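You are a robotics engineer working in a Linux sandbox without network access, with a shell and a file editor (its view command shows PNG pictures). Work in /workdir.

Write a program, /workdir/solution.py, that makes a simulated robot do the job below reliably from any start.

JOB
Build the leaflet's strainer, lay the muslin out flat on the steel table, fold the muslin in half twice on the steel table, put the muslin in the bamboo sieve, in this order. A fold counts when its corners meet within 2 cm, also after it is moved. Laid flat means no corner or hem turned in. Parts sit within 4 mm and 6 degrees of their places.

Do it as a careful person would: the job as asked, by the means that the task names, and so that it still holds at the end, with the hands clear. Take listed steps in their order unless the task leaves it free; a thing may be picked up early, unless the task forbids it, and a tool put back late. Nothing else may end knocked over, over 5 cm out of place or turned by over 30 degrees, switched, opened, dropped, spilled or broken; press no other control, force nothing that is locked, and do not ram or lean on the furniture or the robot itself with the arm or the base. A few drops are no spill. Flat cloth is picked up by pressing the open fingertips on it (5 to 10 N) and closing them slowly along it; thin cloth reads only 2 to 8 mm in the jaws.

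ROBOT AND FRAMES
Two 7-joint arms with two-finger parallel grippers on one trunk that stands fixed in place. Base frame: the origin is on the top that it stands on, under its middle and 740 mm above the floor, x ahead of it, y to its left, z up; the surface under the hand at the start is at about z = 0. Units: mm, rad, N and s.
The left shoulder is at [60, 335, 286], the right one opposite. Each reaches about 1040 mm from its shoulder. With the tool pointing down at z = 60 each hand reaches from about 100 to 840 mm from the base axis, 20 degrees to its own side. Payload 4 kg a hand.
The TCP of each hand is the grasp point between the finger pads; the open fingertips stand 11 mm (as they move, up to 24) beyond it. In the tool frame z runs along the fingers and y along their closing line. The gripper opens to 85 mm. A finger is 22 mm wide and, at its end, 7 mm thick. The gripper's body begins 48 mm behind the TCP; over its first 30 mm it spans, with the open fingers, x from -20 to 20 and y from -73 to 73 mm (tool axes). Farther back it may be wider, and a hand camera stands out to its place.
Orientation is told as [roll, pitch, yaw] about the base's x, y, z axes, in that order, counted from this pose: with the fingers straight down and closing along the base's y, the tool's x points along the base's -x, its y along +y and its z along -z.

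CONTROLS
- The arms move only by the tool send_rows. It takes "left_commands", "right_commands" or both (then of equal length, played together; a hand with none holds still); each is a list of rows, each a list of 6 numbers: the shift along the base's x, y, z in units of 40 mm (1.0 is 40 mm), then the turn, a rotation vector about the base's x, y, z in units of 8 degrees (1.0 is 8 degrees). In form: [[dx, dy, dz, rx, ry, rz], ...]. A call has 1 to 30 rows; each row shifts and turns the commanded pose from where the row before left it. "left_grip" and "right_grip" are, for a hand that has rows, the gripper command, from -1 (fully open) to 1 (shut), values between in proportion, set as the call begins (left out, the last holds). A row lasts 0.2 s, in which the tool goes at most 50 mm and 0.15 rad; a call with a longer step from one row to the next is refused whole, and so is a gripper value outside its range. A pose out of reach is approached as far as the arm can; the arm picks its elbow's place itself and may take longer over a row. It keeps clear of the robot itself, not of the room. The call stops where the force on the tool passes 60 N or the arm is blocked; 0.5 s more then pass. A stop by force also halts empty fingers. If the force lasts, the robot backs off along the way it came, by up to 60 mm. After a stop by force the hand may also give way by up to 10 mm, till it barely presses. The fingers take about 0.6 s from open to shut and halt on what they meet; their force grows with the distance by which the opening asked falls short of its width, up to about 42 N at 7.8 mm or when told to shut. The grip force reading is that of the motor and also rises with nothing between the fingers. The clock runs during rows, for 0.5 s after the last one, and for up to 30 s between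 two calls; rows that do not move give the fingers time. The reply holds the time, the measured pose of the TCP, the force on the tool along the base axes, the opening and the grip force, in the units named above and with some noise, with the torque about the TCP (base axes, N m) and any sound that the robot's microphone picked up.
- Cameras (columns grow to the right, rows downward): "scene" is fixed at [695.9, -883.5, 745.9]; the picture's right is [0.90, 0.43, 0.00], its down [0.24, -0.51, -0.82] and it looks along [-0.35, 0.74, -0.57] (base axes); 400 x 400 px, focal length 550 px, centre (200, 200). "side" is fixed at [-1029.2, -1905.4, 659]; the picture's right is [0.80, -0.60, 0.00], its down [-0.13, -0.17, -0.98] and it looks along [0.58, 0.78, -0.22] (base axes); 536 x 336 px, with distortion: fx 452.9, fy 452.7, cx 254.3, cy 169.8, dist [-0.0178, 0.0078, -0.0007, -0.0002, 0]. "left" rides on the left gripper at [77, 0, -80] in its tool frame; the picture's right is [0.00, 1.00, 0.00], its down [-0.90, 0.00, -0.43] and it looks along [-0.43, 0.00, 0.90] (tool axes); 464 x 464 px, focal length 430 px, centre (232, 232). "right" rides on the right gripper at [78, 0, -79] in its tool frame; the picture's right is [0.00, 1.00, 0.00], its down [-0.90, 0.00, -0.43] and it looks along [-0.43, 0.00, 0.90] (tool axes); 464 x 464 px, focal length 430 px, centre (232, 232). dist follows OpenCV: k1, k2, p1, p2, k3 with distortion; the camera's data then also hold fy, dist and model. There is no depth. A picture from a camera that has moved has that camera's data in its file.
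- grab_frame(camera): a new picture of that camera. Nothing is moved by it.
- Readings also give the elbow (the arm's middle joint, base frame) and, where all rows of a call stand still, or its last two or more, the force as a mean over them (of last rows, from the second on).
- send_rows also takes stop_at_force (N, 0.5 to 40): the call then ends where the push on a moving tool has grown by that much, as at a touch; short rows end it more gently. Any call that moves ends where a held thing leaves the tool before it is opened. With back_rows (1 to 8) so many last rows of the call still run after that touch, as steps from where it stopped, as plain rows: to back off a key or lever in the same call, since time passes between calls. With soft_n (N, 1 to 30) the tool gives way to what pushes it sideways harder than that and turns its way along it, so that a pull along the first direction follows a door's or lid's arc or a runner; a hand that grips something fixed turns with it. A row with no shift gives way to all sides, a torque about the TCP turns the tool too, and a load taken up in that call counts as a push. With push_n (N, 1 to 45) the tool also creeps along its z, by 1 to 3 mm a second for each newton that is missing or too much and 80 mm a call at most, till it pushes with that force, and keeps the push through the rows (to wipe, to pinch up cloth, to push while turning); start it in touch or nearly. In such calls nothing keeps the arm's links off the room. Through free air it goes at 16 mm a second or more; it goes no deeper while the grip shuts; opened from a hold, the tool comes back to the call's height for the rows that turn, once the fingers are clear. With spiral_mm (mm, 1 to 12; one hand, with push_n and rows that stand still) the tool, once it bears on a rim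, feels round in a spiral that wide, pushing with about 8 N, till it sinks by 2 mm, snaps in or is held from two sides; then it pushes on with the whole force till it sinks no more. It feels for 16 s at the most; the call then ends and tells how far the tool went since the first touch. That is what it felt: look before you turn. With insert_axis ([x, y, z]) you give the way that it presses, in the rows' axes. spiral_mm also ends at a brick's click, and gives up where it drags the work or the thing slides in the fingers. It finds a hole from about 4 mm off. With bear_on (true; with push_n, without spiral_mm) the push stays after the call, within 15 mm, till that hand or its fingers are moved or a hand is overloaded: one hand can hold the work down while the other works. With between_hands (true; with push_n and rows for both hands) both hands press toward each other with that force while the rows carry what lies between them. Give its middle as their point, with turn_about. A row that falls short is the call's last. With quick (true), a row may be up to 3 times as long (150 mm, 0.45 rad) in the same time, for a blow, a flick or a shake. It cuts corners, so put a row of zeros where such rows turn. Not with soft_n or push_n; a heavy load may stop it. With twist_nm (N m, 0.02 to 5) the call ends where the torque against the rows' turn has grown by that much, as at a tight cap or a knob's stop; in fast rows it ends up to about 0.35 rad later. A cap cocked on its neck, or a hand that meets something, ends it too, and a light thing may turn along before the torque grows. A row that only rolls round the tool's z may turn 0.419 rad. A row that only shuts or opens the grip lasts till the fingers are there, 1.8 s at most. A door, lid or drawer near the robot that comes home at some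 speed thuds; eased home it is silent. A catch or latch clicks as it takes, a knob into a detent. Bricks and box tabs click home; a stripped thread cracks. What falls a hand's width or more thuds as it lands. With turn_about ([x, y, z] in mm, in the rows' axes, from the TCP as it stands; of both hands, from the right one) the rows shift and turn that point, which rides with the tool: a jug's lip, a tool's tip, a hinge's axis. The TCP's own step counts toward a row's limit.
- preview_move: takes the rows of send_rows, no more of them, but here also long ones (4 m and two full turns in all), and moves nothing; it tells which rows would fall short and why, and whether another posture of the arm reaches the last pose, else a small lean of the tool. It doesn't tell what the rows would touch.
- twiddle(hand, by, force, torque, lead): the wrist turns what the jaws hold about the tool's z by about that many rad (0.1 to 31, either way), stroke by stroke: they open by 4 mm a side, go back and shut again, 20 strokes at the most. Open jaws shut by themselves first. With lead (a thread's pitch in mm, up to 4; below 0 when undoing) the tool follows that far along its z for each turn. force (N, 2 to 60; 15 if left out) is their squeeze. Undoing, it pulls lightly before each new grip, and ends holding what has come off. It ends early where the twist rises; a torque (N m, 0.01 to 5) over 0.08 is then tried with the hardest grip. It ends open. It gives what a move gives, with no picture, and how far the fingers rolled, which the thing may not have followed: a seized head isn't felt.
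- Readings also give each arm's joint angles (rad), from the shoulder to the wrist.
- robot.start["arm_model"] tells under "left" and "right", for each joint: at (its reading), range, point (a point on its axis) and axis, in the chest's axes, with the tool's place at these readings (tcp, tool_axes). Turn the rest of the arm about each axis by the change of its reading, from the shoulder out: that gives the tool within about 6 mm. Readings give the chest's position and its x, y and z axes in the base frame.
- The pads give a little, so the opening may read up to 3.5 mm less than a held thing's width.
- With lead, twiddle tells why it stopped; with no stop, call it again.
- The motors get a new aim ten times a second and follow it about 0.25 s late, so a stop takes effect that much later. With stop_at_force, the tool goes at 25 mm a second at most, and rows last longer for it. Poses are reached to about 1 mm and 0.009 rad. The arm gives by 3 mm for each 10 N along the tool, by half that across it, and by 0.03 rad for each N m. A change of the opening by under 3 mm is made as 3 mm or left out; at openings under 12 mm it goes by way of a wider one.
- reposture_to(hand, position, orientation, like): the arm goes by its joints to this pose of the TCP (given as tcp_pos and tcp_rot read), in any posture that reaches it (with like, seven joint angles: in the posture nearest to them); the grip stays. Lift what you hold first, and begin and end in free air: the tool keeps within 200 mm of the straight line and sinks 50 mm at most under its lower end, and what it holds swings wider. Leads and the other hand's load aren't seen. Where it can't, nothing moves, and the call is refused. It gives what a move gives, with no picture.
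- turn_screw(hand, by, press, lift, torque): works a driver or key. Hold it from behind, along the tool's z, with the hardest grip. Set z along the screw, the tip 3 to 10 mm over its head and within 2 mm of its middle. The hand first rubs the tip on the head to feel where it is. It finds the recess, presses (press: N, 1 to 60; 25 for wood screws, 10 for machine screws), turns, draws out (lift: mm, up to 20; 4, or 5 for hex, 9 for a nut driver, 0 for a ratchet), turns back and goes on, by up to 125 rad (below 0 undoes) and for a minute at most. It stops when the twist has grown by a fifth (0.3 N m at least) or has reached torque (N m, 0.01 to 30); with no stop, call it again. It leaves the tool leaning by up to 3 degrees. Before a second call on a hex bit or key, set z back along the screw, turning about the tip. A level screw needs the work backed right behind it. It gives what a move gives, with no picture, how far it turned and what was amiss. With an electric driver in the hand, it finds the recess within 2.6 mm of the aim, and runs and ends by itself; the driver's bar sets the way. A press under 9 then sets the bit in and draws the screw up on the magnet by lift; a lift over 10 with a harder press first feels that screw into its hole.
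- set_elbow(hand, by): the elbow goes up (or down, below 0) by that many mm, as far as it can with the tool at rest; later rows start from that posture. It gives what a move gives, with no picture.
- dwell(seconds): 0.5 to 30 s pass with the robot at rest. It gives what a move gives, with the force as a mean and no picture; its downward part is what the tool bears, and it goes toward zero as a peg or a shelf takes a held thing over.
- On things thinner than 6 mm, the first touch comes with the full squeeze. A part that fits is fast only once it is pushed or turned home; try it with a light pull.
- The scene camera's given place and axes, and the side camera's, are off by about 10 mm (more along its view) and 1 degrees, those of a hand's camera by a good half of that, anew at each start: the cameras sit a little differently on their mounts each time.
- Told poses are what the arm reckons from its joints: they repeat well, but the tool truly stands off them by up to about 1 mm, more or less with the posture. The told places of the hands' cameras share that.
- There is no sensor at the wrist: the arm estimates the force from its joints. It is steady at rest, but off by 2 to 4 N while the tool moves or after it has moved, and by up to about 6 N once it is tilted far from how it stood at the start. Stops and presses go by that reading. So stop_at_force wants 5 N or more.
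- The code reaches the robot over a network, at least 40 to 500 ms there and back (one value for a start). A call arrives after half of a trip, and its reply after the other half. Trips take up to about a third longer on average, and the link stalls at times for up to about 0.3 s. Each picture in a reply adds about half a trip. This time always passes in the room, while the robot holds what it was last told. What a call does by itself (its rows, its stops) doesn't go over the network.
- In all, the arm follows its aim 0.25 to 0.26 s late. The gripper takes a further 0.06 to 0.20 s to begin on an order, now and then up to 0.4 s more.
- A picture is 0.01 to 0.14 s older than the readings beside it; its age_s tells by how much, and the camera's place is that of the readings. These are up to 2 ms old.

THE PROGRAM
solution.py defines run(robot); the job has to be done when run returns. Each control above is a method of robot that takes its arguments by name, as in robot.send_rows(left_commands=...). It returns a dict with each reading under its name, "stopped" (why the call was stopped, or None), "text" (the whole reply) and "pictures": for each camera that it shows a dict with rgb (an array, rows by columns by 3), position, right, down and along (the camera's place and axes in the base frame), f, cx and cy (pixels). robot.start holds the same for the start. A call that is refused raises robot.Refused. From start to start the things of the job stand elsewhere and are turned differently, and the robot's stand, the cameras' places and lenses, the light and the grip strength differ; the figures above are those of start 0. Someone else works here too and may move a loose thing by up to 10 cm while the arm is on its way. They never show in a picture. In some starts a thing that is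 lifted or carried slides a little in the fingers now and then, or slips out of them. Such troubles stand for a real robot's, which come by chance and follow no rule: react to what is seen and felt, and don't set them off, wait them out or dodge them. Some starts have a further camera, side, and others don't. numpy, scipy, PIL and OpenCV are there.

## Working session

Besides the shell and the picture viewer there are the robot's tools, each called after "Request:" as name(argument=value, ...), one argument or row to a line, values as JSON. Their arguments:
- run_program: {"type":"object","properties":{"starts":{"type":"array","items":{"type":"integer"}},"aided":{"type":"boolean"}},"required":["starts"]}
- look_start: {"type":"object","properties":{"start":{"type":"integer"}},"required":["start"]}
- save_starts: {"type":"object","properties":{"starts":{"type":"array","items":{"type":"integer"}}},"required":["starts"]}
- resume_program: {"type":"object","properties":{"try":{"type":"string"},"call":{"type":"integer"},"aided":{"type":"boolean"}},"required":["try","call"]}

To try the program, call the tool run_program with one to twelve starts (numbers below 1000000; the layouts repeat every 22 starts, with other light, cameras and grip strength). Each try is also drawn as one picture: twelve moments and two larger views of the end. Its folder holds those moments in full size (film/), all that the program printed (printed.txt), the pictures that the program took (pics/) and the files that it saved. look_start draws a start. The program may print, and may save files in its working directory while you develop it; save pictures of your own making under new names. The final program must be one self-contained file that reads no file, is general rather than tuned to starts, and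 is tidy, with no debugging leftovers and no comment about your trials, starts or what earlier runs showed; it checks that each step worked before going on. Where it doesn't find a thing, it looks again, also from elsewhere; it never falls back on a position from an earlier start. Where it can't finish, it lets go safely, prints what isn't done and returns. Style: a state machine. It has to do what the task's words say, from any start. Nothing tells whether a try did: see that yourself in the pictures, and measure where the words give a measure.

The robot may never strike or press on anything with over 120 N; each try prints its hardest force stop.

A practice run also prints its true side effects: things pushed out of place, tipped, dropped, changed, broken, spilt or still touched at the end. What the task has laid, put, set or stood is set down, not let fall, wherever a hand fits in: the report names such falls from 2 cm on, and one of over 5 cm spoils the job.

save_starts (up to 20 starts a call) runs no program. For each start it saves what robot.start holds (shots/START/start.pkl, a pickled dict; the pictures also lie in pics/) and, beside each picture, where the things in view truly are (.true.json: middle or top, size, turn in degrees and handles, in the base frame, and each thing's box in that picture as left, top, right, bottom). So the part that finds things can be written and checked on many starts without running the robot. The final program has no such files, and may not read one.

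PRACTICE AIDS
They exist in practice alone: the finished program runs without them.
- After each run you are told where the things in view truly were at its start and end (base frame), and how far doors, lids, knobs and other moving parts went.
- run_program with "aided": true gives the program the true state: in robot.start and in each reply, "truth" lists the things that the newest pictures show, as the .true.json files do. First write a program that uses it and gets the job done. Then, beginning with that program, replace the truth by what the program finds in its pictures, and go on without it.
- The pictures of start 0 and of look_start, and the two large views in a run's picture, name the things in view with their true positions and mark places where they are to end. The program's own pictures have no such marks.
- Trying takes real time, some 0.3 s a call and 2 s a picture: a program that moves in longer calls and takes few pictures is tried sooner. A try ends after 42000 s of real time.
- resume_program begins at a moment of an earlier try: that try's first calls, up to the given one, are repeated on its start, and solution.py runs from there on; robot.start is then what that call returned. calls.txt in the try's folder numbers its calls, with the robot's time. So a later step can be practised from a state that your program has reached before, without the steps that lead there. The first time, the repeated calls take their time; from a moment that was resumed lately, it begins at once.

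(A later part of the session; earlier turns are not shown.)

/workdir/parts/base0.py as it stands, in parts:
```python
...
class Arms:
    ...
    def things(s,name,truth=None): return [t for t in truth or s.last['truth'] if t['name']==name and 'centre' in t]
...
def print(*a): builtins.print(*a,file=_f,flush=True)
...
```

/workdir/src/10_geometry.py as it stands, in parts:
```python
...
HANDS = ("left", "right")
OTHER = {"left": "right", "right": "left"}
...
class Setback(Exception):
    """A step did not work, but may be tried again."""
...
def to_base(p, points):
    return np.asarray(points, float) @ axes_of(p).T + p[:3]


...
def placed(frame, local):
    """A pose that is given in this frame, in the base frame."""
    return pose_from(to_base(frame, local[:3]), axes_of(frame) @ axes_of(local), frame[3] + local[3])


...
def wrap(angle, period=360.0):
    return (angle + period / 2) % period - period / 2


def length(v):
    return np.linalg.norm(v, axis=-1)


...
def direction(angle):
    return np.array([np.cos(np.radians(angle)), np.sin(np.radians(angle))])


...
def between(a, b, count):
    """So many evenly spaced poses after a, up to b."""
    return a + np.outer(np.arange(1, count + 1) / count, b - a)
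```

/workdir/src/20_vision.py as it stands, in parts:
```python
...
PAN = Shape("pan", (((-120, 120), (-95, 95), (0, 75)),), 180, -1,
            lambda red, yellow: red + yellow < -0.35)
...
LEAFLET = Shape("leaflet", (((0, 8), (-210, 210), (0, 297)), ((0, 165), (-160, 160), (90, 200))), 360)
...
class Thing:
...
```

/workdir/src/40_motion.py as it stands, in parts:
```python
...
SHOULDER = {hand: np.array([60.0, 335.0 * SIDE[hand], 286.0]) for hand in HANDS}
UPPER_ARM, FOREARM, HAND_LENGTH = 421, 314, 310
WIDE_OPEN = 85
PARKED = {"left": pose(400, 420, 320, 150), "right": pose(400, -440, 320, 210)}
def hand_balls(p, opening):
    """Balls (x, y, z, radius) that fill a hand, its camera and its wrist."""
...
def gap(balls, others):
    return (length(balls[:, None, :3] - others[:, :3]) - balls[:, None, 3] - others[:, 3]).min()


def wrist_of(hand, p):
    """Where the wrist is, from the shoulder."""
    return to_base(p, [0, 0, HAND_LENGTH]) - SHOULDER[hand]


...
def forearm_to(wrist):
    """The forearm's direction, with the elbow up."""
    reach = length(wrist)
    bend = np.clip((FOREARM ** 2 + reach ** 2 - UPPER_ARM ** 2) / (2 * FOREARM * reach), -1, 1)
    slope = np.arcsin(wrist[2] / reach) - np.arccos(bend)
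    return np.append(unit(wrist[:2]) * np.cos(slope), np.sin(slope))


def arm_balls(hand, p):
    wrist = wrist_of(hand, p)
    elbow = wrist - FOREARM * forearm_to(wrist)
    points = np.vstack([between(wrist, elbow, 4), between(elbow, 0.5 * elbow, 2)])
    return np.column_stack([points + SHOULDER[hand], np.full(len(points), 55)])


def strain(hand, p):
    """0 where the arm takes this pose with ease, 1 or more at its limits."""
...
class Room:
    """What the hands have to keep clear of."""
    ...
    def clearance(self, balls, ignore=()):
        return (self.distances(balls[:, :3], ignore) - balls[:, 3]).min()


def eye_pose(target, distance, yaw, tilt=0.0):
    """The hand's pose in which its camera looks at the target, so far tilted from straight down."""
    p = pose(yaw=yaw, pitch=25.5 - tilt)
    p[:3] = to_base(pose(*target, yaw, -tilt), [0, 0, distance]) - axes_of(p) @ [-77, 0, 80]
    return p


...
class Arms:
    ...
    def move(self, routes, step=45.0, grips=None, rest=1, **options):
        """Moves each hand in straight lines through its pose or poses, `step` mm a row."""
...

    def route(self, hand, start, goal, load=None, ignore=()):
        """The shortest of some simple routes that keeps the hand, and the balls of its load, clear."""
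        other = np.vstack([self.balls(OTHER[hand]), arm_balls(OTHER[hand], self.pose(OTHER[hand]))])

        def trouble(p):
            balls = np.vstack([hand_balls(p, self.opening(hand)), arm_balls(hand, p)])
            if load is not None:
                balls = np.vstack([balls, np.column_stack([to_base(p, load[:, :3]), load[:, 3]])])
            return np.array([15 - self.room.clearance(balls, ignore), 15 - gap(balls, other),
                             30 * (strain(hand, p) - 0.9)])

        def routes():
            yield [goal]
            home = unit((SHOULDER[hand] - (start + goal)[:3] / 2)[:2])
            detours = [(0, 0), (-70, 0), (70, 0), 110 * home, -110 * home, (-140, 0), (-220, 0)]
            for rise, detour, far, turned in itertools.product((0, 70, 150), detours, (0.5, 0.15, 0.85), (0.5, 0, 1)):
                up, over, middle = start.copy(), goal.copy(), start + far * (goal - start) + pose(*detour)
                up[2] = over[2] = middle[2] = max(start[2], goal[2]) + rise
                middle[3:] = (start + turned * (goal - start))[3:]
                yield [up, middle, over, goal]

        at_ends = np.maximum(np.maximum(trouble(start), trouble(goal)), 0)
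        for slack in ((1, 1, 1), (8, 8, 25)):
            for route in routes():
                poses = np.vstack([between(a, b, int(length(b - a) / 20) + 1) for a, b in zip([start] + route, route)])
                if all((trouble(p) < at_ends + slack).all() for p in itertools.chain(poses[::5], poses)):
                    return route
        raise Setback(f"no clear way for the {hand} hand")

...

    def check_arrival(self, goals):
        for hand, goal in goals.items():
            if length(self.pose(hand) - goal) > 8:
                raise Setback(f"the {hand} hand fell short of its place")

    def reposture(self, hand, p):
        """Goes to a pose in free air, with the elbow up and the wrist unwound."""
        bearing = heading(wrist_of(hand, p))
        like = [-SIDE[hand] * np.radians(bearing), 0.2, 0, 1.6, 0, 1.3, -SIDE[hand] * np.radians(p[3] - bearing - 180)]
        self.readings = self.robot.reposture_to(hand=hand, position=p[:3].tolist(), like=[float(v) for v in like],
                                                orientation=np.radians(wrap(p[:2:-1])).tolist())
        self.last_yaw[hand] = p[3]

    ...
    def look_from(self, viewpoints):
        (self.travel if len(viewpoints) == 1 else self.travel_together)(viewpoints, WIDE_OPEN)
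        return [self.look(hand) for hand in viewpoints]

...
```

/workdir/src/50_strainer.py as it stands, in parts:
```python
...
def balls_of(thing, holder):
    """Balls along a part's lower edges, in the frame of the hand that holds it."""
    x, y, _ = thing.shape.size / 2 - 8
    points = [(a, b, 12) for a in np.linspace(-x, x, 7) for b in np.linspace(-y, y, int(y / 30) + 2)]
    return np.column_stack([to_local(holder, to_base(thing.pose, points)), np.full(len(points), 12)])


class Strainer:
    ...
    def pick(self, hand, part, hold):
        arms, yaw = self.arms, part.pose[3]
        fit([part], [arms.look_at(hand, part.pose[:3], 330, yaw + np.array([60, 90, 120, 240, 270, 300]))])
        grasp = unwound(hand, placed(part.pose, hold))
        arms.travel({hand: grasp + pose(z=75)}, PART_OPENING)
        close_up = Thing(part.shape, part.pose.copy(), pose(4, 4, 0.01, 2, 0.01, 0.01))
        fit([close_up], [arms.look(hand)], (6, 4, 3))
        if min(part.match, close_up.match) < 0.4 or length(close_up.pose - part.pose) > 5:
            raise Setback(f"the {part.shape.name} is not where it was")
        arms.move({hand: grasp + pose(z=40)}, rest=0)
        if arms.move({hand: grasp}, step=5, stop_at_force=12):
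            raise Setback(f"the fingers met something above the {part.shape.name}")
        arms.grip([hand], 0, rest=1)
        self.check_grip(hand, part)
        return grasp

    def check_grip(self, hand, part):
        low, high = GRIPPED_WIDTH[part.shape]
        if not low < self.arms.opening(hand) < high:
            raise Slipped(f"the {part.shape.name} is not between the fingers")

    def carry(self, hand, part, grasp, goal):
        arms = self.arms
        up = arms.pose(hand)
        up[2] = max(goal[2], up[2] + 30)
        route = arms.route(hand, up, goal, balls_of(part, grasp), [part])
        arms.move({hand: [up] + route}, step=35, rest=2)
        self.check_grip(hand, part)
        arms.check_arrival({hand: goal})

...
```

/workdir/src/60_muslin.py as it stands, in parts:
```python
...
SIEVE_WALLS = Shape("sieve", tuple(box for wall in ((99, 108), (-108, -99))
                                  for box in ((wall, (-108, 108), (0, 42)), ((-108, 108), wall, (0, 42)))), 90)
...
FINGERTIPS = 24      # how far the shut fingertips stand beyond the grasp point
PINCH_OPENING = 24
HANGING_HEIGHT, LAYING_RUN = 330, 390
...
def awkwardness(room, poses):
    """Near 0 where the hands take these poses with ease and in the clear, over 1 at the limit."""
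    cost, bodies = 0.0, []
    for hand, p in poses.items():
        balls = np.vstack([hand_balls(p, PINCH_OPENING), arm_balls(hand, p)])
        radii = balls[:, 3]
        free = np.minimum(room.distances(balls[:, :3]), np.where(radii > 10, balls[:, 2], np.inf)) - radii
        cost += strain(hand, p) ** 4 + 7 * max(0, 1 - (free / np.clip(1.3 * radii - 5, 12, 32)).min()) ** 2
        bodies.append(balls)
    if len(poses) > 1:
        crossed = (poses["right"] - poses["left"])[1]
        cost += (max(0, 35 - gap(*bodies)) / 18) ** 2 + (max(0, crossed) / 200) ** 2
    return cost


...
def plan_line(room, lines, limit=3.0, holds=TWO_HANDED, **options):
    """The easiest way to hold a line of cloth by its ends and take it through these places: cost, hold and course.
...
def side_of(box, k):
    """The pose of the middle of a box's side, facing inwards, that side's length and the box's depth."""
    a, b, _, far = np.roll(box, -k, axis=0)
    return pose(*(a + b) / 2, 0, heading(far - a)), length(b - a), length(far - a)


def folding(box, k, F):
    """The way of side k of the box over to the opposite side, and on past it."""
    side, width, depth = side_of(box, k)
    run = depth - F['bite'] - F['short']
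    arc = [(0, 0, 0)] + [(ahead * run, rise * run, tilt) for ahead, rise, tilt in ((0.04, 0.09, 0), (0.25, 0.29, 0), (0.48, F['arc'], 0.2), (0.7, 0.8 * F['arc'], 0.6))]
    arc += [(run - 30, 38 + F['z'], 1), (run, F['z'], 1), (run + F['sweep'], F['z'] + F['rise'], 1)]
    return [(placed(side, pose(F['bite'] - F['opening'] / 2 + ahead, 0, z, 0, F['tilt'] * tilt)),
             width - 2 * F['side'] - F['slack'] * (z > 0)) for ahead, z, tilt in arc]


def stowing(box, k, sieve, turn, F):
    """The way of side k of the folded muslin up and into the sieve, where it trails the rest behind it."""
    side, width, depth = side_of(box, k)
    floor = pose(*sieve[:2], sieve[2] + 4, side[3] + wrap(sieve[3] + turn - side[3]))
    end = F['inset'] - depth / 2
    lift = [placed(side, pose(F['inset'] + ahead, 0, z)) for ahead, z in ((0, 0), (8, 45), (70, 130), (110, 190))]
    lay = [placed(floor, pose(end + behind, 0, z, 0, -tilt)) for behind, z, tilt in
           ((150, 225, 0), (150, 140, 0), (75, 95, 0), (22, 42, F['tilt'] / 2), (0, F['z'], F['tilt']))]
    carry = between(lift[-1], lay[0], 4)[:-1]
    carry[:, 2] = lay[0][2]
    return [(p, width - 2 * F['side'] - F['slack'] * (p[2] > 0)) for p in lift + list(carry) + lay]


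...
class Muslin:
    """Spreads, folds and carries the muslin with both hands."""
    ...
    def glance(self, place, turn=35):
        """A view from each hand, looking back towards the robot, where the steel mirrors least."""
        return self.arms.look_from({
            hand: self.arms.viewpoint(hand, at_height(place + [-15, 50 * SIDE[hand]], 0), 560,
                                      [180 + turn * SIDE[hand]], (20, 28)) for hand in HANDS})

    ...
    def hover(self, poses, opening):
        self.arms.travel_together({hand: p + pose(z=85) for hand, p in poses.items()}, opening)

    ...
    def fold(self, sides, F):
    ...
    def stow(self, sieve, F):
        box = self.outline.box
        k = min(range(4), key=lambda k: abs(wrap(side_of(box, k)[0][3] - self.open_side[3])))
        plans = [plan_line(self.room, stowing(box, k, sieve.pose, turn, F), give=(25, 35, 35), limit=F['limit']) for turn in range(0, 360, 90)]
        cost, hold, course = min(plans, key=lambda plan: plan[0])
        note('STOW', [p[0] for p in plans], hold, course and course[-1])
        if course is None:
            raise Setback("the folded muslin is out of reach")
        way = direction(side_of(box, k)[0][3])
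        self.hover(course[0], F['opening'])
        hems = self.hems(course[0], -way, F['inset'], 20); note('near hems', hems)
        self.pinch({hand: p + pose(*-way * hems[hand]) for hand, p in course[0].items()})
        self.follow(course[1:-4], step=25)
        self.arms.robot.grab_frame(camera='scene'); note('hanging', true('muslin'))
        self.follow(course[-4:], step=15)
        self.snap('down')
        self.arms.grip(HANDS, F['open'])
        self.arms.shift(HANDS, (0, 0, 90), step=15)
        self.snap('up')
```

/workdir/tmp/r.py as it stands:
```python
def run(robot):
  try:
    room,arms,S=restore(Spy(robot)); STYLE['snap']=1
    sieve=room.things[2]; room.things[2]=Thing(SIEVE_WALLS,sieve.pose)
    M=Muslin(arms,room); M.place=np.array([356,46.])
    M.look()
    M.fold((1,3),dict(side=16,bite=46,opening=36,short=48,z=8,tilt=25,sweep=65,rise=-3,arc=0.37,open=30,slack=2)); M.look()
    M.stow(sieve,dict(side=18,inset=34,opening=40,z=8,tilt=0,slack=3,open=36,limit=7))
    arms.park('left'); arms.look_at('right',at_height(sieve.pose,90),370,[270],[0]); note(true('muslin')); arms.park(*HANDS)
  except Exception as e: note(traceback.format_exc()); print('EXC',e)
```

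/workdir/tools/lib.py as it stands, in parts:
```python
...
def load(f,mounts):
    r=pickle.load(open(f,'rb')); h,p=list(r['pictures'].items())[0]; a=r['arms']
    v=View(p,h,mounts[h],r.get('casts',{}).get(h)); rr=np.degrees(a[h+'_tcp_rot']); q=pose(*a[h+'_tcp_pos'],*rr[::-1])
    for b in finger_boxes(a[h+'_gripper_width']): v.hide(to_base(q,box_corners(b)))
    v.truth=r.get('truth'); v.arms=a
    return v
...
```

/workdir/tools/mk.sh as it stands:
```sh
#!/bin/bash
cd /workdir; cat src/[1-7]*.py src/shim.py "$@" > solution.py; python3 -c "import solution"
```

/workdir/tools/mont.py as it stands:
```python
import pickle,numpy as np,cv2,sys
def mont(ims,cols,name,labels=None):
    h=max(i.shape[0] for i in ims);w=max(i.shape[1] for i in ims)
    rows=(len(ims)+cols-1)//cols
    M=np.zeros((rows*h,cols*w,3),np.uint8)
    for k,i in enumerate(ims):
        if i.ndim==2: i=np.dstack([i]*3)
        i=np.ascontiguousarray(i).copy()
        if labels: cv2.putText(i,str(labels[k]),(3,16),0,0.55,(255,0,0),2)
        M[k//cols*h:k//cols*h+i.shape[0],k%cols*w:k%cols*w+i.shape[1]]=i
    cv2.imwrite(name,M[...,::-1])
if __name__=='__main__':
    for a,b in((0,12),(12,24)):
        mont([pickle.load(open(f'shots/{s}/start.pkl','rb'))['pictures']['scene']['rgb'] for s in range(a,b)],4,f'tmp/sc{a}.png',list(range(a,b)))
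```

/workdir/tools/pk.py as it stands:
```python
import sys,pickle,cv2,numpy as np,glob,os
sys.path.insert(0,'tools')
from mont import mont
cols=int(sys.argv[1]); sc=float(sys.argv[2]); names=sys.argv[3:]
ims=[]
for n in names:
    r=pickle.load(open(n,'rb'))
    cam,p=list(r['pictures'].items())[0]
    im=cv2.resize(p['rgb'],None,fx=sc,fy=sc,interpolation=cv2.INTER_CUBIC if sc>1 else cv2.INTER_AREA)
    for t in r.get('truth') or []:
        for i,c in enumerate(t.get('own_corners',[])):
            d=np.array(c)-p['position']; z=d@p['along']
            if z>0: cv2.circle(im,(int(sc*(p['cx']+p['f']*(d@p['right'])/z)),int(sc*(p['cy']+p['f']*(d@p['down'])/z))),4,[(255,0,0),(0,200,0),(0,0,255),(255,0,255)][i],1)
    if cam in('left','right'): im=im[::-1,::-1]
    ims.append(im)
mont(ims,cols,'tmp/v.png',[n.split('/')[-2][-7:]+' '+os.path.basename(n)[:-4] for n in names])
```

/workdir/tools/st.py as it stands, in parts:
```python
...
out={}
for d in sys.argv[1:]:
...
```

View /workdir/tmp/v.png

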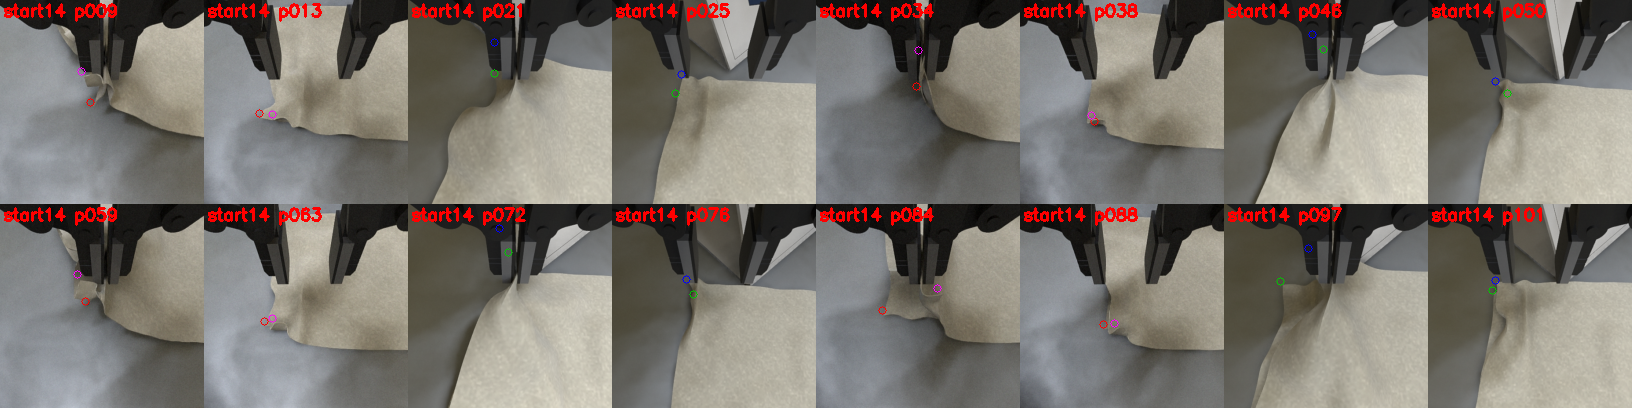

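```bash
cd /workdir && cp src/40_motion.py tmp/40_old.py && python3 - <<'E'
s=open('src/40_motion.py').read()
old=s[s.index("    def route("):s.index("    def check_arrival")]
new='''    def route(self, goals, opening=None, load=None, ignore=()):
        """For each of these hands, the poses by which it gets to its goal in the clear, with the balls of its load."""
        start = np.array([self.pose(hand) for hand in HANDS])
        goal = np.array([goals.get(hand, p) for hand, p in zip(HANDS, start)])

        def trouble(pair):
            bodies, values = [], []
            for hand, p in zip(HANDS, pair):
                balls = arm_balls(hand, p, opening if hand in goals and opening else self.opening(hand))
                if hand in goals and load is not None:
                    balls = np.vstack([balls, np.column_stack([to_base(p, load[:, :3]), load[:, 3]])])
                if hand in goals:
                    values += [15 - self.room.clearance(balls, ignore), 70 - (balls[:, 2] - balls[:, 3]).min(),
                               30 * (strain(hand, p) - 0.9)]
                bodies.append(balls)
            return np.array(values + [20 - gap(*bodies)])

        limits = np.maximum(np.maximum(trouble(start), trouble(goal)), 0) + 2

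        def clear(a, b):
            pairs = between(a, b, int(length(b - a).max() / 20) + 1)
            return all((trouble(pair) < limits).all() for pair in itertools.chain(pairs[::-5], pairs))

        way = find_way(start, goal, clear, np.array([[hand in goals] for hand in HANDS]))
        if way is None:
            raise Setback("there is no clear way for the hands")
        return {hand: [pair[HANDS.index(hand)] for pair in way] for hand in goals}

    def travel(self, goals, opening=None):
        """Takes empty hands through free air, and straightens an arm whose elbow has drifted on the way."""
        grips = None if opening is None else {hand: opening for hand in goals}
        self.move(self.route(goals, opening), grips=grips, rest=2)
        for hand, goal in goals.items():
            awry = abs(self.readings[hand + "_joint angles"][2]) > 0.9 or length(self.pose(hand) - goal) > 8
            balls = self.balls(hand)
            if awry and goal[2] > 200 and min(self.room.clearance(balls), gap(balls, self.balls(OTHER[hand]))) > 90:
                self.reposture(hand, goal)
        self.check_arrival(goals)

'''
s=s.replace(old,new)
s=s.replace("(self.travel if len(viewpoints) == 1 else self.travel_together)(viewpoints, WIDE_OPEN)","self.travel(viewpoints, WIDE_OPEN)")
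s=s.replace('''def arm_balls(hand, p):
    wrist = wrist_of(hand, p)
    elbow = wrist - FOREARM * forearm_to(wrist)
    points = np.vstack([between(wrist, elbow, 4), between(elbow, 0.5 * elbow, 2)])
    return np.column_stack([points + SHOULDER[hand], np.full(len(points), 55)])''','''def arm_balls(hand, p, opening):
    """Balls that fill an arm and its hand."""
    wrist = wrist_of(hand, p)
    elbow = wrist - FOREARM * forearm_to(wrist)
    points = np.vstack([between(wrist, elbow, 4), between(elbow, 0.5 * elbow, 2)])
    return np.vstack([hand_balls(p, opening), np.column_stack([points + SHOULDER[hand], np.full(len(points), 55)])])''')
s=s.replace('''def eye_pose''','''def find_way(start, goal, clear, moving):
    """Waypoints for a pair of hands: straight, else over the top, else where branches from both ends meet."""
    if clear(start, goal):
        return [goal]
    trees = [[start]], [[goal]]
    for rise in (0, 70, 150):
        up, over = start.copy(), goal.copy()
        up[:, 2] = over[:, 2] = np.maximum(start, goal)[:, 2] + rise * moving[:, 0]
        if clear(start, up) and clear(goal, over):
            if clear(up, over):
                return [up, over, goal]
            trees[0].append([start, up])
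            trees[1].append([goal, over])
    chance = np.random.default_rng(0)
    for k in range(2500):
        near, far = trees[k % 2], trees[1 - k % 2]
        branch = near[int(len(near) * chance.random() ** 2)]
        stride = chance.normal(size=(2, 6)) * pose(70, 70, 60, 25) * chance.random()
        node = branch[-1] + chance.random((2, 6)) ** 3 * (far[0][0] - branch[-1]) + moving * stride
        if clear(branch[-1], node):
            near.append(branch + [node])
            other = min(far, key=lambda other: length(other[-1] - node).sum() * (1 + chance.random()))
            if clear(node, other[-1]):
                way, kept = (near[-1] + other[::-1])[::1 - 2 * (k % 2)], [0]
                while kept[-1] < len(way) - 1:
                    reached = (j for j in range(len(way) - 1, kept[-1] + 1, -1) if clear(way[kept[-1]], way[j]))
                    kept.append(next(reached, kept[-1] + 1))
                return [way[j] for j in kept[1:]]
    return None


def eye_pose''')
open('src/40_motion.py','w').write(s)
s=open('src/10_geometry.py').read()
s=s.replace("return a + np.outer(np.arange(1, count + 1) / count, b - a)","return a + np.multiply.outer(np.arange(1, count + 1) / count, b - a)")
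open('src/10_geometry.py','w').write(s)
s=open('src/50_strainer.py').read()
old=s[s.index("        route = arms.route(hand, up"):s.index("        self.check_grip(hand, part)\n        arms.check_arrival")]
s=s.replace(old,'''        arms.move({hand: up}, step=35)
        arms.move(arms.route({hand: goal}, load=balls_of(part, grasp), ignore=[part]), step=35, rest=2)
''')
open('src/50_strainer.py','w').write(s)
s=open('src/60_muslin.py').read()
s=s.replace("travel_together","travel").replace("np.vstack([hand_balls(p, PINCH_OPENING), arm_balls(hand, p)])","arm_balls(hand, p, PINCH_OPENING)").replace("PINCH_OPENING = 24","PINCH_OPENING = 36")
open('src/60_muslin.py','w').write(s)
E
cat > tools/fake.py <<'E'
exec(open('/workdir/tools/lib.py').read())
def note(*a): print(*[round(float(x),2) if isinstance(x,(float,np.floating)) else x for x in a])
def true(n): return ''
class FA(Arms):
    def __init__(s,room): s.room=room; s.P=dict(PARKED); s.log=[]
    def pose(s,h): return s.P[h].copy()
    def opening(s,h): return 32
    def travel(s,goals,opening=None,**k):
        t=time.time()
        try: r=s.route(goals,opening,**k); s.n=max(len(x) for x in r.values())
        except Setback: s.n=-1
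        s.log.append((s.n,round(time.time()-t,1))); s.P.update({h:p.copy() for h,p in goals.items()})
    def look_from(s,v): s.travel(v,85); return []
def true_room(s):
    import json
    T={}
    for f in glob.glob(f'/workdir/shots/{s}/pics/*.true.json'):
        for t in json.load(open(f))['things']:
            if 'centre' in t: T.setdefault(t['name'],{})[tuple(t['centre'])]=t
    T={k:list(v.values()) for k,v in T.items()}
    pan=T['blue syrup pan'][0]['centre']; L=T['strainer leaflet'][0]; yaw=wrap(L['yaw']+90)
    room=Room(); room.wall,room.right_edge,room.left_edge=pan[0]+390,pan[1]-135,pan[1]+765
    room.things=[Thing(LEAFLET,pose(*np.array(L['centre'][:2])-96*direction(yaw),0,yaw,26)),Thing(PAN,pose(*pan[:2])),Thing(SIEVE_WALLS,pose(*pan[:2],83))]
    return room,T
E
cat > tmp/t.py <<'E'
exec(open('/workdir/tools/fake.py').read())
F=dict(side=16,bite=30,opening=36,short=30,z=8,tilt=25,sweep=45,rise=-3,arc=0.37,open=30,slack=2)
G=dict(side=18,inset=34,opening=40,z=8,tilt=0,slack=3,open=36,limit=7)
def halved(box,k):
    a,b,c,d=np.roll(box,-k,axis=0); return np.array([(a+d)/2,(b+c)/2,c,d])
s=int(sys.argv[1]); room,T=true_room(s); A=FA(room); M=Muslin(A,room); sv=room.things[2].pose
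for cost,ang,mid in M.lanes:
    if ang not in (0,30,330): continue
    box=to_base(pose(*mid,0,ang),np.array([[-1,1,0],[-1,-1,0],[1,-1,0],[1,1,0]])*157)[:,:2]
    print('start',s,'lane',ang,mid,round(cost,2))
    def go(course):
        if course is None: return None
        A.log=[]; M.glance(mid); A.travel({h:p+pose(z=85) for h,p in course[0].items()},36); A.P={h:p+pose(z=60) for h,p in course[-1].items()}; M.glance(mid); return A.log[1:]
    for k in range(4):
        c1,_,co=plan_line(room,folding(box,k,F),give=(25,35,35)); out=f'  way {side_of(box,k)[0][3]:.0f} {c1:.2f} {go(co)}'
        for j in (1,3):
            b1=halved(box,k); c2,_,co=plan_line(room,folding(b1,j,F),give=(25,35,35)); b2=halved(b1,j); out+=f' | {side_of(b1,j)[0][3]:.0f} {c2:.2f} {go(co)}'
            best=(4,None,None)
            for turn in range(0,360,90):
                r=plan_line(room,stowing(b2,2,sv,turn,G),give=(25,35,35),limit=best[0])
                if r[2]: best=r
            out+=f' stow {best[0]:.2f} {go(best[2])}'
        print(out,flush=True)
E
(python3 tmp/t.py 1 > tmp/o1.txt & python3 tmp/t.py 9 > tmp/o2.txt; wait); cat tmp/o1.txt tmp/o2.txt | sed 's/, /,/g'
```

```text
start 1 lane 0 [290  60] 2.33
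  way 0 inf None | 90 inf None stow 3.41 [(2,0.1),(2,0.1)] | -90 2.50 [(2,0.1),(2,0.1)] stow 1.22 [(3,0.2),(2,0.1)]
  way 90 0.99 [(1,0.0),(2,0.1)] | 180 inf None stow 1.86 [(1,0.0),(1,0.0)] | 0 inf None stow 1.38 [(1,0.0),(1,0.0)]
  way 180 inf None | -90 2.16 [(1,0.0),(2,0.1)] stow 0.49 [(2,0.1),(2,0.1)] | 90 inf None stow 1.36 [(1,0.0),(1,0.0)]
  way -90 0.89 [(1,0.0),(2,0.1)] | 0 inf None stow 4.00 None | 180 inf None stow 4.00 None
start 1 lane 30 [260 140] 3.09
  way 30 inf None | 120 inf None stow 3.25 [(1,0.0),(2,0.2)] | -60 2.66 [(1,0.0),(2,0.2)] stow 2.11 [(2,0.1),(2,0.1)]
  way 120 inf None | -150 2.76 [(1,0.0),(1,0.0)] stow 2.22 [(1,0.0),(1,0.1)] | 30 2.92 [(1,0.0),(1,0.0)] stow 0.98 [(1,0.0),(1,0.0)]
  way -150 inf None | -60 inf None stow 0.51 [(2,0.1),(1,0.0)] | 120 1.11 [(1,0.0),(1,0.0)] stow 1.41 [(2,0.2),(1,0.0)]
  way -60 inf None | 30 inf None stow 4.00 None | -150 inf None stow 2.71 [(1,0.0),(1,0.0)]
start 1 lane 330 [280 170] 3.0
  way -30 1.04 [(1,0.0),(1,0.0)] | 60 1.41 [(1,0.0),(1,0.0)] stow 4.00 None | -120 inf None stow 0.34 [(1,0.0),(1,0.1)]
  way 60 0.55 [(1,0.0),(1,0.0)] | 150 1.54 [(1,0.0),(1,0.0)] stow 0.71 [(1,0.0),(1,0.0)] | -30 inf None stow 0.44 [(1,0.0),(1,0.0)]
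  way 150 1.71 [(1,0.0),(1,0.0)] | -120 2.14 [(1,0.0),(1,0.0)] stow 0.74 [(2,0.2),(2,0.1)] | 60 1.22 [(3,0.2),(2,0.0)] stow 1.50 [(1,0.0),(1,0.0)]
  way -120 1.56 [(1,0.0),(1,0.0)] | -30 inf None stow 0.45 [(1,0.0),(1,0.0)] | 150 1.76 [(1,0.0),(1,0.0)] stow 4.00 None
start 9 lane 0 [320  60] 0.05
  way 0 0.62 [(1,0.0),(1,0.0)] | 90 0.26 [(2,0.1),(2,0.1)] stow 1.29 [(2,0.1),(1,0.0)] | -90 0.91 [(2,0.1),(3,0.3)] stow 0.56 [(3,0.1),(1,0.0)]
  way 90 0.14 [(1,0.0),(1,0.0)] | 180 1.07 [(1,0.0),(2,0.1)] stow 1.31 [(1,0.0),(1,0.0)] | 0 1.49 [(1,0.0),(1,0.0)] stow 0.78 [(1,0.0),(1,0.0)]
  way 180 0.55 [(1,0.0),(1,0.0)] | -90 0.48 [(2,0.1),(2,0.1)] stow 0.54 [(1,0.0),(1,0.0)] | 90 0.29 [(2,0.1),(2,0.1)] stow 1.23 [(1,0.0),(2,0.0)]
  way -90 0.26 [(1,0.0),(1,0.0)] | 0 inf None stow 0.31 [(1,0.0),(1,0.0)] | 180 1.04 [(1,0.0),(1,0.0)] stow 4.00 None
start 9 lane 30 [290 100] 0.86
  way 30 0.29 [(1,0.0),(1,0.0)] | 120 0.51 [(2,0.1),(1,0.0)] stow 4.00 None | -60 0.67 [(1,0.0),(2,0.1)] stow 0.56 [(1,0.0),(1,0.0)]
  way 120 0.45 [(1,0.0),(1,0.0)] | -150 1.42 [(1,0.0),(1,0.0)] stow 1.71 [(1,0.0),(2,0.1)] | 30 1.30 [(1,0.0),(1,0.0)] stow 1.17 [(1,0.0),(1,0.0)]
  way -150 0.51 [(1,0.0),(1,0.0)] | -60 0.63 [(1,0.0),(2,0.2)] stow 0.55 [(2,0.1),(1,0.0)] | 120 0.91 [(1,0.0),(1,0.0)] stow 1.28 [(1,0.0),(1,0.0)]
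  way -60 0.15 [(1,0.0),(1,0.0)] | 30 1.99 [(1,0.0),(2,0.3)] stow 0.60 [(1,0.0),(1,0.0)] | -150 1.12 [(1,0.0),(1,0.0)] stow 0.51 [(1,0.0),(1,0.0)]
start 9 lane 330 [340 100] 1.25
  way -30 0.33 [(1,0.0),(1,0.0)] | 60 0.77 [(2,0.2),(2,0.2)] stow 3.14 [(2,0.1),(1,0.0)] | -120 0.76 [(2,0.1),(2,0.0)] stow 0.54 [(1,0.0),(1,0.1)]
  way 60 0.59 [(1,0.0),(2,0.1)] | 150 1.26 [(1,0.0),(1,0.0)] stow 4.00 None | -30 1.44 [(1,0.0),(2,0.2)] stow 0.62 [(1,0.0),(1,0.0)]
  way 150 1.12 [(1,0.0),(1,0.0)] | -120 1.37 [(2,0.2),(2,0.0)] stow 0.57 [(1,0.0),(2,0.0)] | 60 0.48 [(2,0.0),(2,0.0)] stow 1.14 [(1,0.0),(1,0.0)]
  way -120 0.86 [(1,0.0),(1,0.0)] | -30 2.19 [(3,0.1),(2,0.1)] stow 0.41 [(1,0.0),(1,0.0)] | 150 1.83 [(1,0.0),(1,0.0)] stow 4.00 None
```

```bash
cd /workdir && tools/mk.sh tmp/st.py tmp/r.py
```

```text
(no output)
```

Request:
resume_program(
  try="016_start14",
  call=188,
  aided=true,
)

```text
start 14: the program ran to its end; ended at 520 s after 52 calls; force stops 0; side effects: none; picture: runs/022_start14/film.png
truly, at the start (base frame, mm): sieve batten middle [436.0, 286.0, 13.0], turned -112.0 degrees; sieve batten middle [594.0, 298.0, 13.0], turned 58.0 degrees; bamboo sieve middle [229.0, 214.0, 21.0], turned -89.0 degrees; muslin middle [296.0, -33.0, 15.0], its own corners [[411.0, -34.0, 1.0], [353.0, 38.0, 2.0], [229.0, -60.0, 5.0], [232.0, -128.0, 1.0]], 23% lying open; steel table top [320.0, -4.0, 0.0], turned 90.0 degrees; bamboo sieve top [229.0, 214.0, 4.0], turned 91.0 degrees; strainer leaflet middle [590.0, -178.0, 133.0], turned -91.0 degrees; blue syrup pan middle [340.0, -320.0, 38.0], turned 0.0 degrees; light switch rocker middle [735.0, 200.0, 453.0], turned to 7.0 degrees (shut -7.0, open 7.0)
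truly, at the end (base frame, mm): sieve batten middle [340.0, -375.0, 79.0], turned -180.0 degrees; sieve batten middle [341.0, -265.0, 79.0], turned 0.0 degrees; bamboo sieve middle [339.0, -319.0, 104.0], turned -90.0 degrees; muslin middle [313.0, -297.0, 103.0], its own corners [[262.0, -281.0, 87.0], [313.0, -269.0, 88.0], [343.0, -252.0, 88.0], [379.0, -396.0, 98.0]], 24% lying open; steel table top [320.0, -4.0, 0.0], turned 90.0 degrees; bamboo sieve top [339.0, -319.0, 87.0], turned -180.0 degrees; blue syrup pan middle [340.0, -320.0, 38.0], turned 0.0 degrees; strainer leaflet middle [590.0, -178.0, 133.0], turned -91.0 degrees; light switch rocker middle [735.0, 200.0, 453.0], turned to 7.0 degrees (shut -7.0, open 7.0)
truly, parts that move: light switch rocker turns from -7 (shut) to 7 (open) degrees: 7 at the start, 7 to 7 on the way, 7 at the end
```

```bash
cd /workdir && d=$(ls -d runs/* | tail -1); tail -n +4 $d/log.txt | cut -c1-190; python3 tools/pk.py 7 0.5 $(ls $d/p*.pkl | tail -n +5)
```

```text
[8 t430 r19] near hems {'right': (-0.79), 'left': (-4.99)}
[10 t435 r30] pressed [((-0.02), (8.0)), ((-0.06), (9.1))]
[11 t436 r38] closed [((0.97), (9.0)), ((1.23), (10.5))]
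[11 t436 r38] pinched [1.9, 2.4]
[13 t436 r40] held [([[304, -110, 6], [497, 100, 4], [501, 99, 17], [321, -101, 3]], 24.0, 0.46, [14, 19, 267, 269, 285, 287])]
[16 t440 r69] far hems {'right': (2.60), 'left': None} [([[446, 30, 28], [497, 100, 4], [502, 100, 16], [457, 45, 47]], 64.0, 0.26, [13, 27, 78, 80, 90, 90])]
[19 t442 r83] down [([[459, 45, 11], [502, 98, 3], [510, 92, 12], [479, 62, 15]], 31.0, 0.26, [13, 27, 43, 44, 69, 69])]
[24 t448 r105] up [([[500, 88, 13], [547, 144, 3], [555, 138, 13], [526, 101, 10]], 27.0, 0.26, [14, 29, 47, 48, 74, 74])]
[28 t457 r112] LOOK 2 24818 [162.4 161.1] [446.8 141.7] [([[500, 88, 13], [547, 144, 3], [555, 138, 13], [526, 101, 10]], 27.0, 0.26, [14, 29, 47, 48, 74, 74])]
[28 t457 r120] STOW [(6.22), (1.33), (0.64), (4.16)] (('right', 'left'), (270, 90)) {'right': ([ 383.3, -384.6,  122. ,   90.6,  -12. ,   -6. ]), 'left': ([ 381.9, -251.3,  122. ,  270.6,  -
[31 t469 r127] near hems {'right': (1.30), 'left': (1.00)}
[33 t474 r143] pressed [((1.80), (8.8)), ((-0.32), (8.9))]
[34 t479 r181] closed [((3.19), (9.9)), ((1.47), (9.4))]
[34 t479 r181] pinched [2.4, 3.5]
[36 t479 r184] held [([[516, 97, 8], [548, 154, 1], [560, 147, 6], [536, 116, 11]], 22.0, 0.23, [15, 28, 40, 41, 66, 67])]
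[39 t488 r232] hanging [([[256, -285, 88], [264, -264, 230], [270, -239, 230], [237, -399, 314]], 324.0, 0.13, [26, 144, 150, 161, 184, 254])]
[42 t493 r265] down [([[262, -281, 87], [313, -269, 88], [343, -252, 88], [385, -396, 104]], 149.0, 0.23, [34, 52, 86, 147, 151, 169])]
[46 t496 r276] up [([[262, -281, 87], [313, -269, 88], [343, -252, 88], [379, -396, 98]], 148.0, 0.24, [34, 52, 86, 143, 149, 164])]
[48 t506 r282]    ! reposture_to []
[50 t517 r289]    ! reposture_to []
[51 t517 r290] [([[262, -281, 87], [313, -269, 88], [343, -252, 88], [379, -396, 98]], 148.0, 0.24, [34, 52, 86, 143, 149, 164])]
```

View /workdir/tmp/v.png

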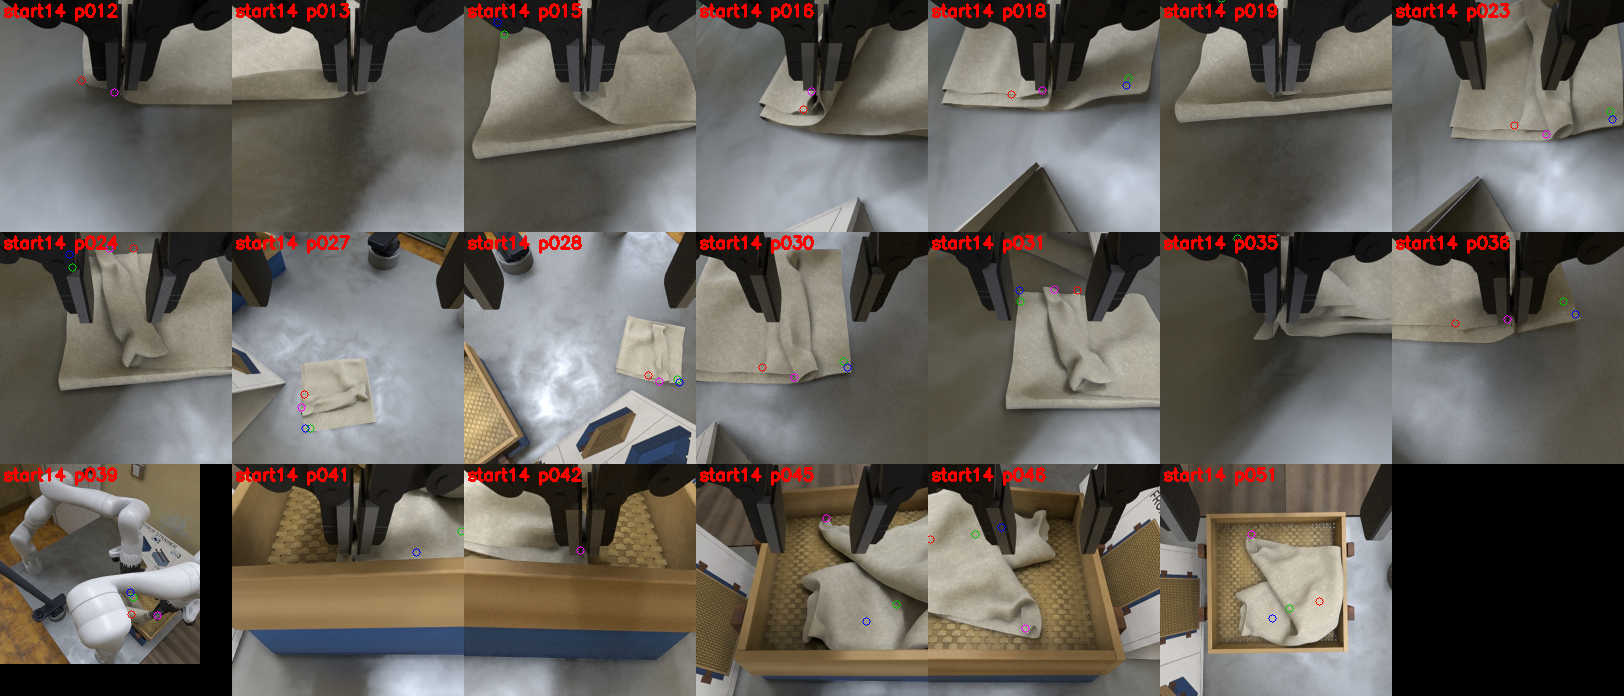

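```bash
cd /workdir && python3 - <<'E'
import pickle,cv2,numpy as np
ims=[]
for f,(x,y,w) in (('018_start14/p012',(150,200,170)),('018_start14/p020',(130,130,260)),('018_start14/p019',(60,100,260))):
    p=list(pickle.load(open(f'runs/{f}.pkl','rb'))['pictures'].values())[0]['rgb']
    ims.append(cv2.resize((255*(p[y:y+w,x:x+w]/255.)**0.8).astype(np.uint8),(500,500),interpolation=cv2.INTER_CUBIC)[::-1,::-1,::-1])
cv2.imwrite('tmp/v.png',np.hstack(ims))
E
```

```text
(no output)
```

View /workdir/tmp/v.png

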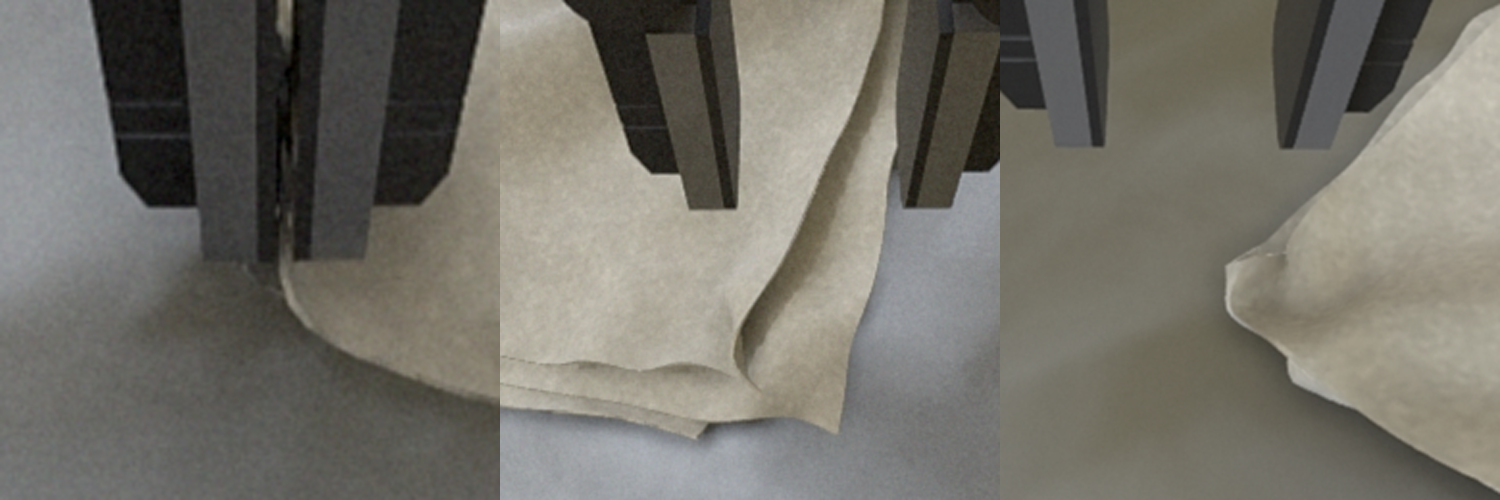

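```bash
cd /workdir && python3 - <<'E'
s=open('src/60_muslin.py').read()
s=s.replace("arc = [(0, 0, 0)] +","arc = [(0, 0, -F['roll'] / F['tilt'])] +")
s=s.replace("lift = [placed(side, pose(F['inset'] + ahead, 0, z)) for ahead, z in ((0, 0), (8, 45), (70, 130), (110, 190))]","lift = [placed(side, pose(F['inset'] + ahead, 0, z, 0, -F['roll'] * (z == 0))) for ahead, z in ((0, 0), (4, 45), (50, 130), (90, 190))]")
s=s.replace("- self.open_side[3])))","- self.open_side[3] - F['by'])))")
s=s.replace("((150, 225, 0), (150, 140, 0), (75, 95, 0), (22, 42, F['tilt'] / 2), (0, F['z'], F['tilt']))","((158 - F['inset'], 225, 0), (158 - F['inset'], 160 - F['inset'], 0), (70, 95, 0), (20, 42, F['tilt'] / 2), (0, F['z'], F['tilt']))")
open('src/60_muslin.py','w').write(s)
s=open('tmp/r.py').read()
import re
s=re.sub(r"M.fold\(\(1,3\),dict\(.*?\)\)","M.fold((1,3),dict(side=27,bite=28,opening=40,roll=3,short=30,z=10,tilt=25,sweep=40,rise=0,arc=0.37,open=26,slack=2))",s)
s=re.sub(r"M.stow\(sieve,dict\(.*?\)\)","M.stow(sieve,dict(by=180,side=20,inset=10,opening=40,roll=4,z=8,tilt=0,slack=3,open=26,limit=7))",s)
open('tmp/r.py','w').write(s)
E
tools/mk.sh tmp/st.py tmp/r.py
```

```text
(no output)
```

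Request:
resume_program(
  try="016_start14",
  call=188,
  aided=true,
)

```text
start 14: the program ran to its end; ended at 500 s after 49 calls; force stops 0; side effects: none; picture: runs/023_start14/film.png
truly, at the start (base frame, mm): sieve batten middle [436.0, 286.0, 13.0], turned -112.0 degrees; sieve batten middle [594.0, 298.0, 13.0], turned 58.0 degrees; bamboo sieve middle [229.0, 214.0, 21.0], turned -89.0 degrees; muslin middle [296.0, -33.0, 15.0], its own corners [[411.0, -34.0, 1.0], [353.0, 38.0, 2.0], [229.0, -60.0, 5.0], [232.0, -128.0, 1.0]], 23% lying open; steel table top [320.0, -4.0, 0.0], turned 90.0 degrees; bamboo sieve top [229.0, 214.0, 4.0], turned 91.0 degrees; strainer leaflet middle [590.0, -178.0, 133.0], turned -91.0 degrees; blue syrup pan middle [340.0, -320.0, 38.0], turned 0.0 degrees; light switch rocker middle [735.0, 200.0, 453.0], turned to 7.0 degrees (shut -7.0, open 7.0)
truly, at the end (base frame, mm): sieve batten middle [340.0, -375.0, 79.0], turned -180.0 degrees; sieve batten middle [341.0, -265.0, 79.0], turned 0.0 degrees; bamboo sieve middle [339.0, -319.0, 104.0], turned -90.0 degrees; muslin middle [357.0, -325.0, 91.0], its own corners [[283.0, -398.0, 88.0], [307.0, -400.0, 94.0], [281.0, -390.0, 97.0], [290.0, -407.0, 89.0]], 24% lying open; steel table top [320.0, -4.0, 0.0], turned 90.0 degrees; bamboo sieve top [339.0, -319.0, 87.0], turned -180.0 degrees; blue syrup pan middle [340.0, -320.0, 38.0], turned 0.0 degrees; strainer leaflet middle [590.0, -178.0, 133.0], turned -91.0 degrees; light switch rocker middle [735.0, 200.0, 453.0], turned to 7.0 degrees (shut -7.0, open 7.0)
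truly, parts that move: light switch rocker turns from -7 (shut) to 7 (open) degrees: 7 at the start, 7 to 7 on the way, 7 at the end
```

```bash
cd /workdir && d=$(ls -d runs/* | tail -1); tail -n +4 $d/log.txt | grep -v '!' | cut -c1-190; python3 tools/pk.py 7 0.5 $(ls $d/p*.pkl | tail -n +5)
```

```text
[8 t429 r18] near hems {'left': (-0.79), 'right': (1.00)}
[10 t433 r25] pressed [((-0.80), (8.6)), ((-1.41), (8.2))]
[11 t434 r31] closed [((0.89), (8.0)), ((0.58), (7.8))]
[11 t434 r31] pinched [1.9, 1.9]
[13 t434 r33] held [([[303, -100, 4], [517, 114, 4], [513, 111, 11], [311, -97, 11]], 19.0, 0.47, [9, 11, 290, 295, 298, 303])]
[16 t439 r59] far hems {'left': (-0.99), 'right': (0.80)} [([[307, -102, 4], [351, 73, 21], [346, -54, 53], [318, -100, 9]], 64.0, 0.25, [12, 70, 79, 131, 177, 181])]
[19 t441 r71] down [([[306, -103, 3], [340, 61, 21], [328, -71, 21], [317, -104, 6]], 30.0, 0.24, [11, 38, 43, 133, 167, 168])]
[24 t446 r84] up [([[304, -103, 3], [328, 60, 15], [300, -100, 16], [315, -104, 4]], 24.0, 0.25, [11, 14, 20, 162, 165, 165])]
[27 t452 r88] LOOK 2 23527 [158.3 156.3] [303.5   1. ] [([[304, -103, 3], [328, 60, 15], [300, -100, 16], [315, -104, 4]], 24.0, 0.25, [11, 14, 20, 162, 165, 165])]
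[27 t452 r97] STOW [(4.22), (3.54), (1.75), (5.10)] (('right', 'left'), (90, 270)) {'right': ([ 397.4, -387. ,  122.5,  258.6,   36. ,   18. ]), 'left': ([ 396.1, -253.6,  123.2,  108.6,   2
[30 t467 r106] near hems {'right': (0.70), 'left': (0.70)}
[32 t471 r118] pressed [((-0.51), (7.4)), ((-1.05), (9.7))]
[33 t473 r124] closed [((1.68), (9.2)), ((0.84), (11.2))]
[33 t473 r124] pinched [7.3, 2.4]
[35 t473 r126] held [([[314, -93, 2], [332, 64, 20], [310, -91, 12], [326, -94, 3]], 25.0, 0.22, [11, 12, 19, 157, 159, 159])]
[37 t479 r164] hanging [([[267, -396, 162], [233, -399, 209], [255, -388, 173], [265, -409, 180]], 329.0, 0.07, [18, 22, 24, 44, 44, 58])]
[40 t484 r198] down [([[284, -397, 88], [309, -399, 94], [282, -389, 97], [291, -407, 89]], 120.0, 0.22, [12, 12, 20, 22, 26, 29])]
[44 t488 r212] up [([[283, -398, 88], [307, -400, 94], [281, -390, 97], [290, -407, 89]], 112.0, 0.24, [11, 12, 19, 21, 25, 28])]
[48 t498 r217] [([[283, -398, 88], [307, -400, 94], [281, -390, 97], [290, -407, 89]], 112.0, 0.24, [11, 12, 19, 21, 25, 28])]
```

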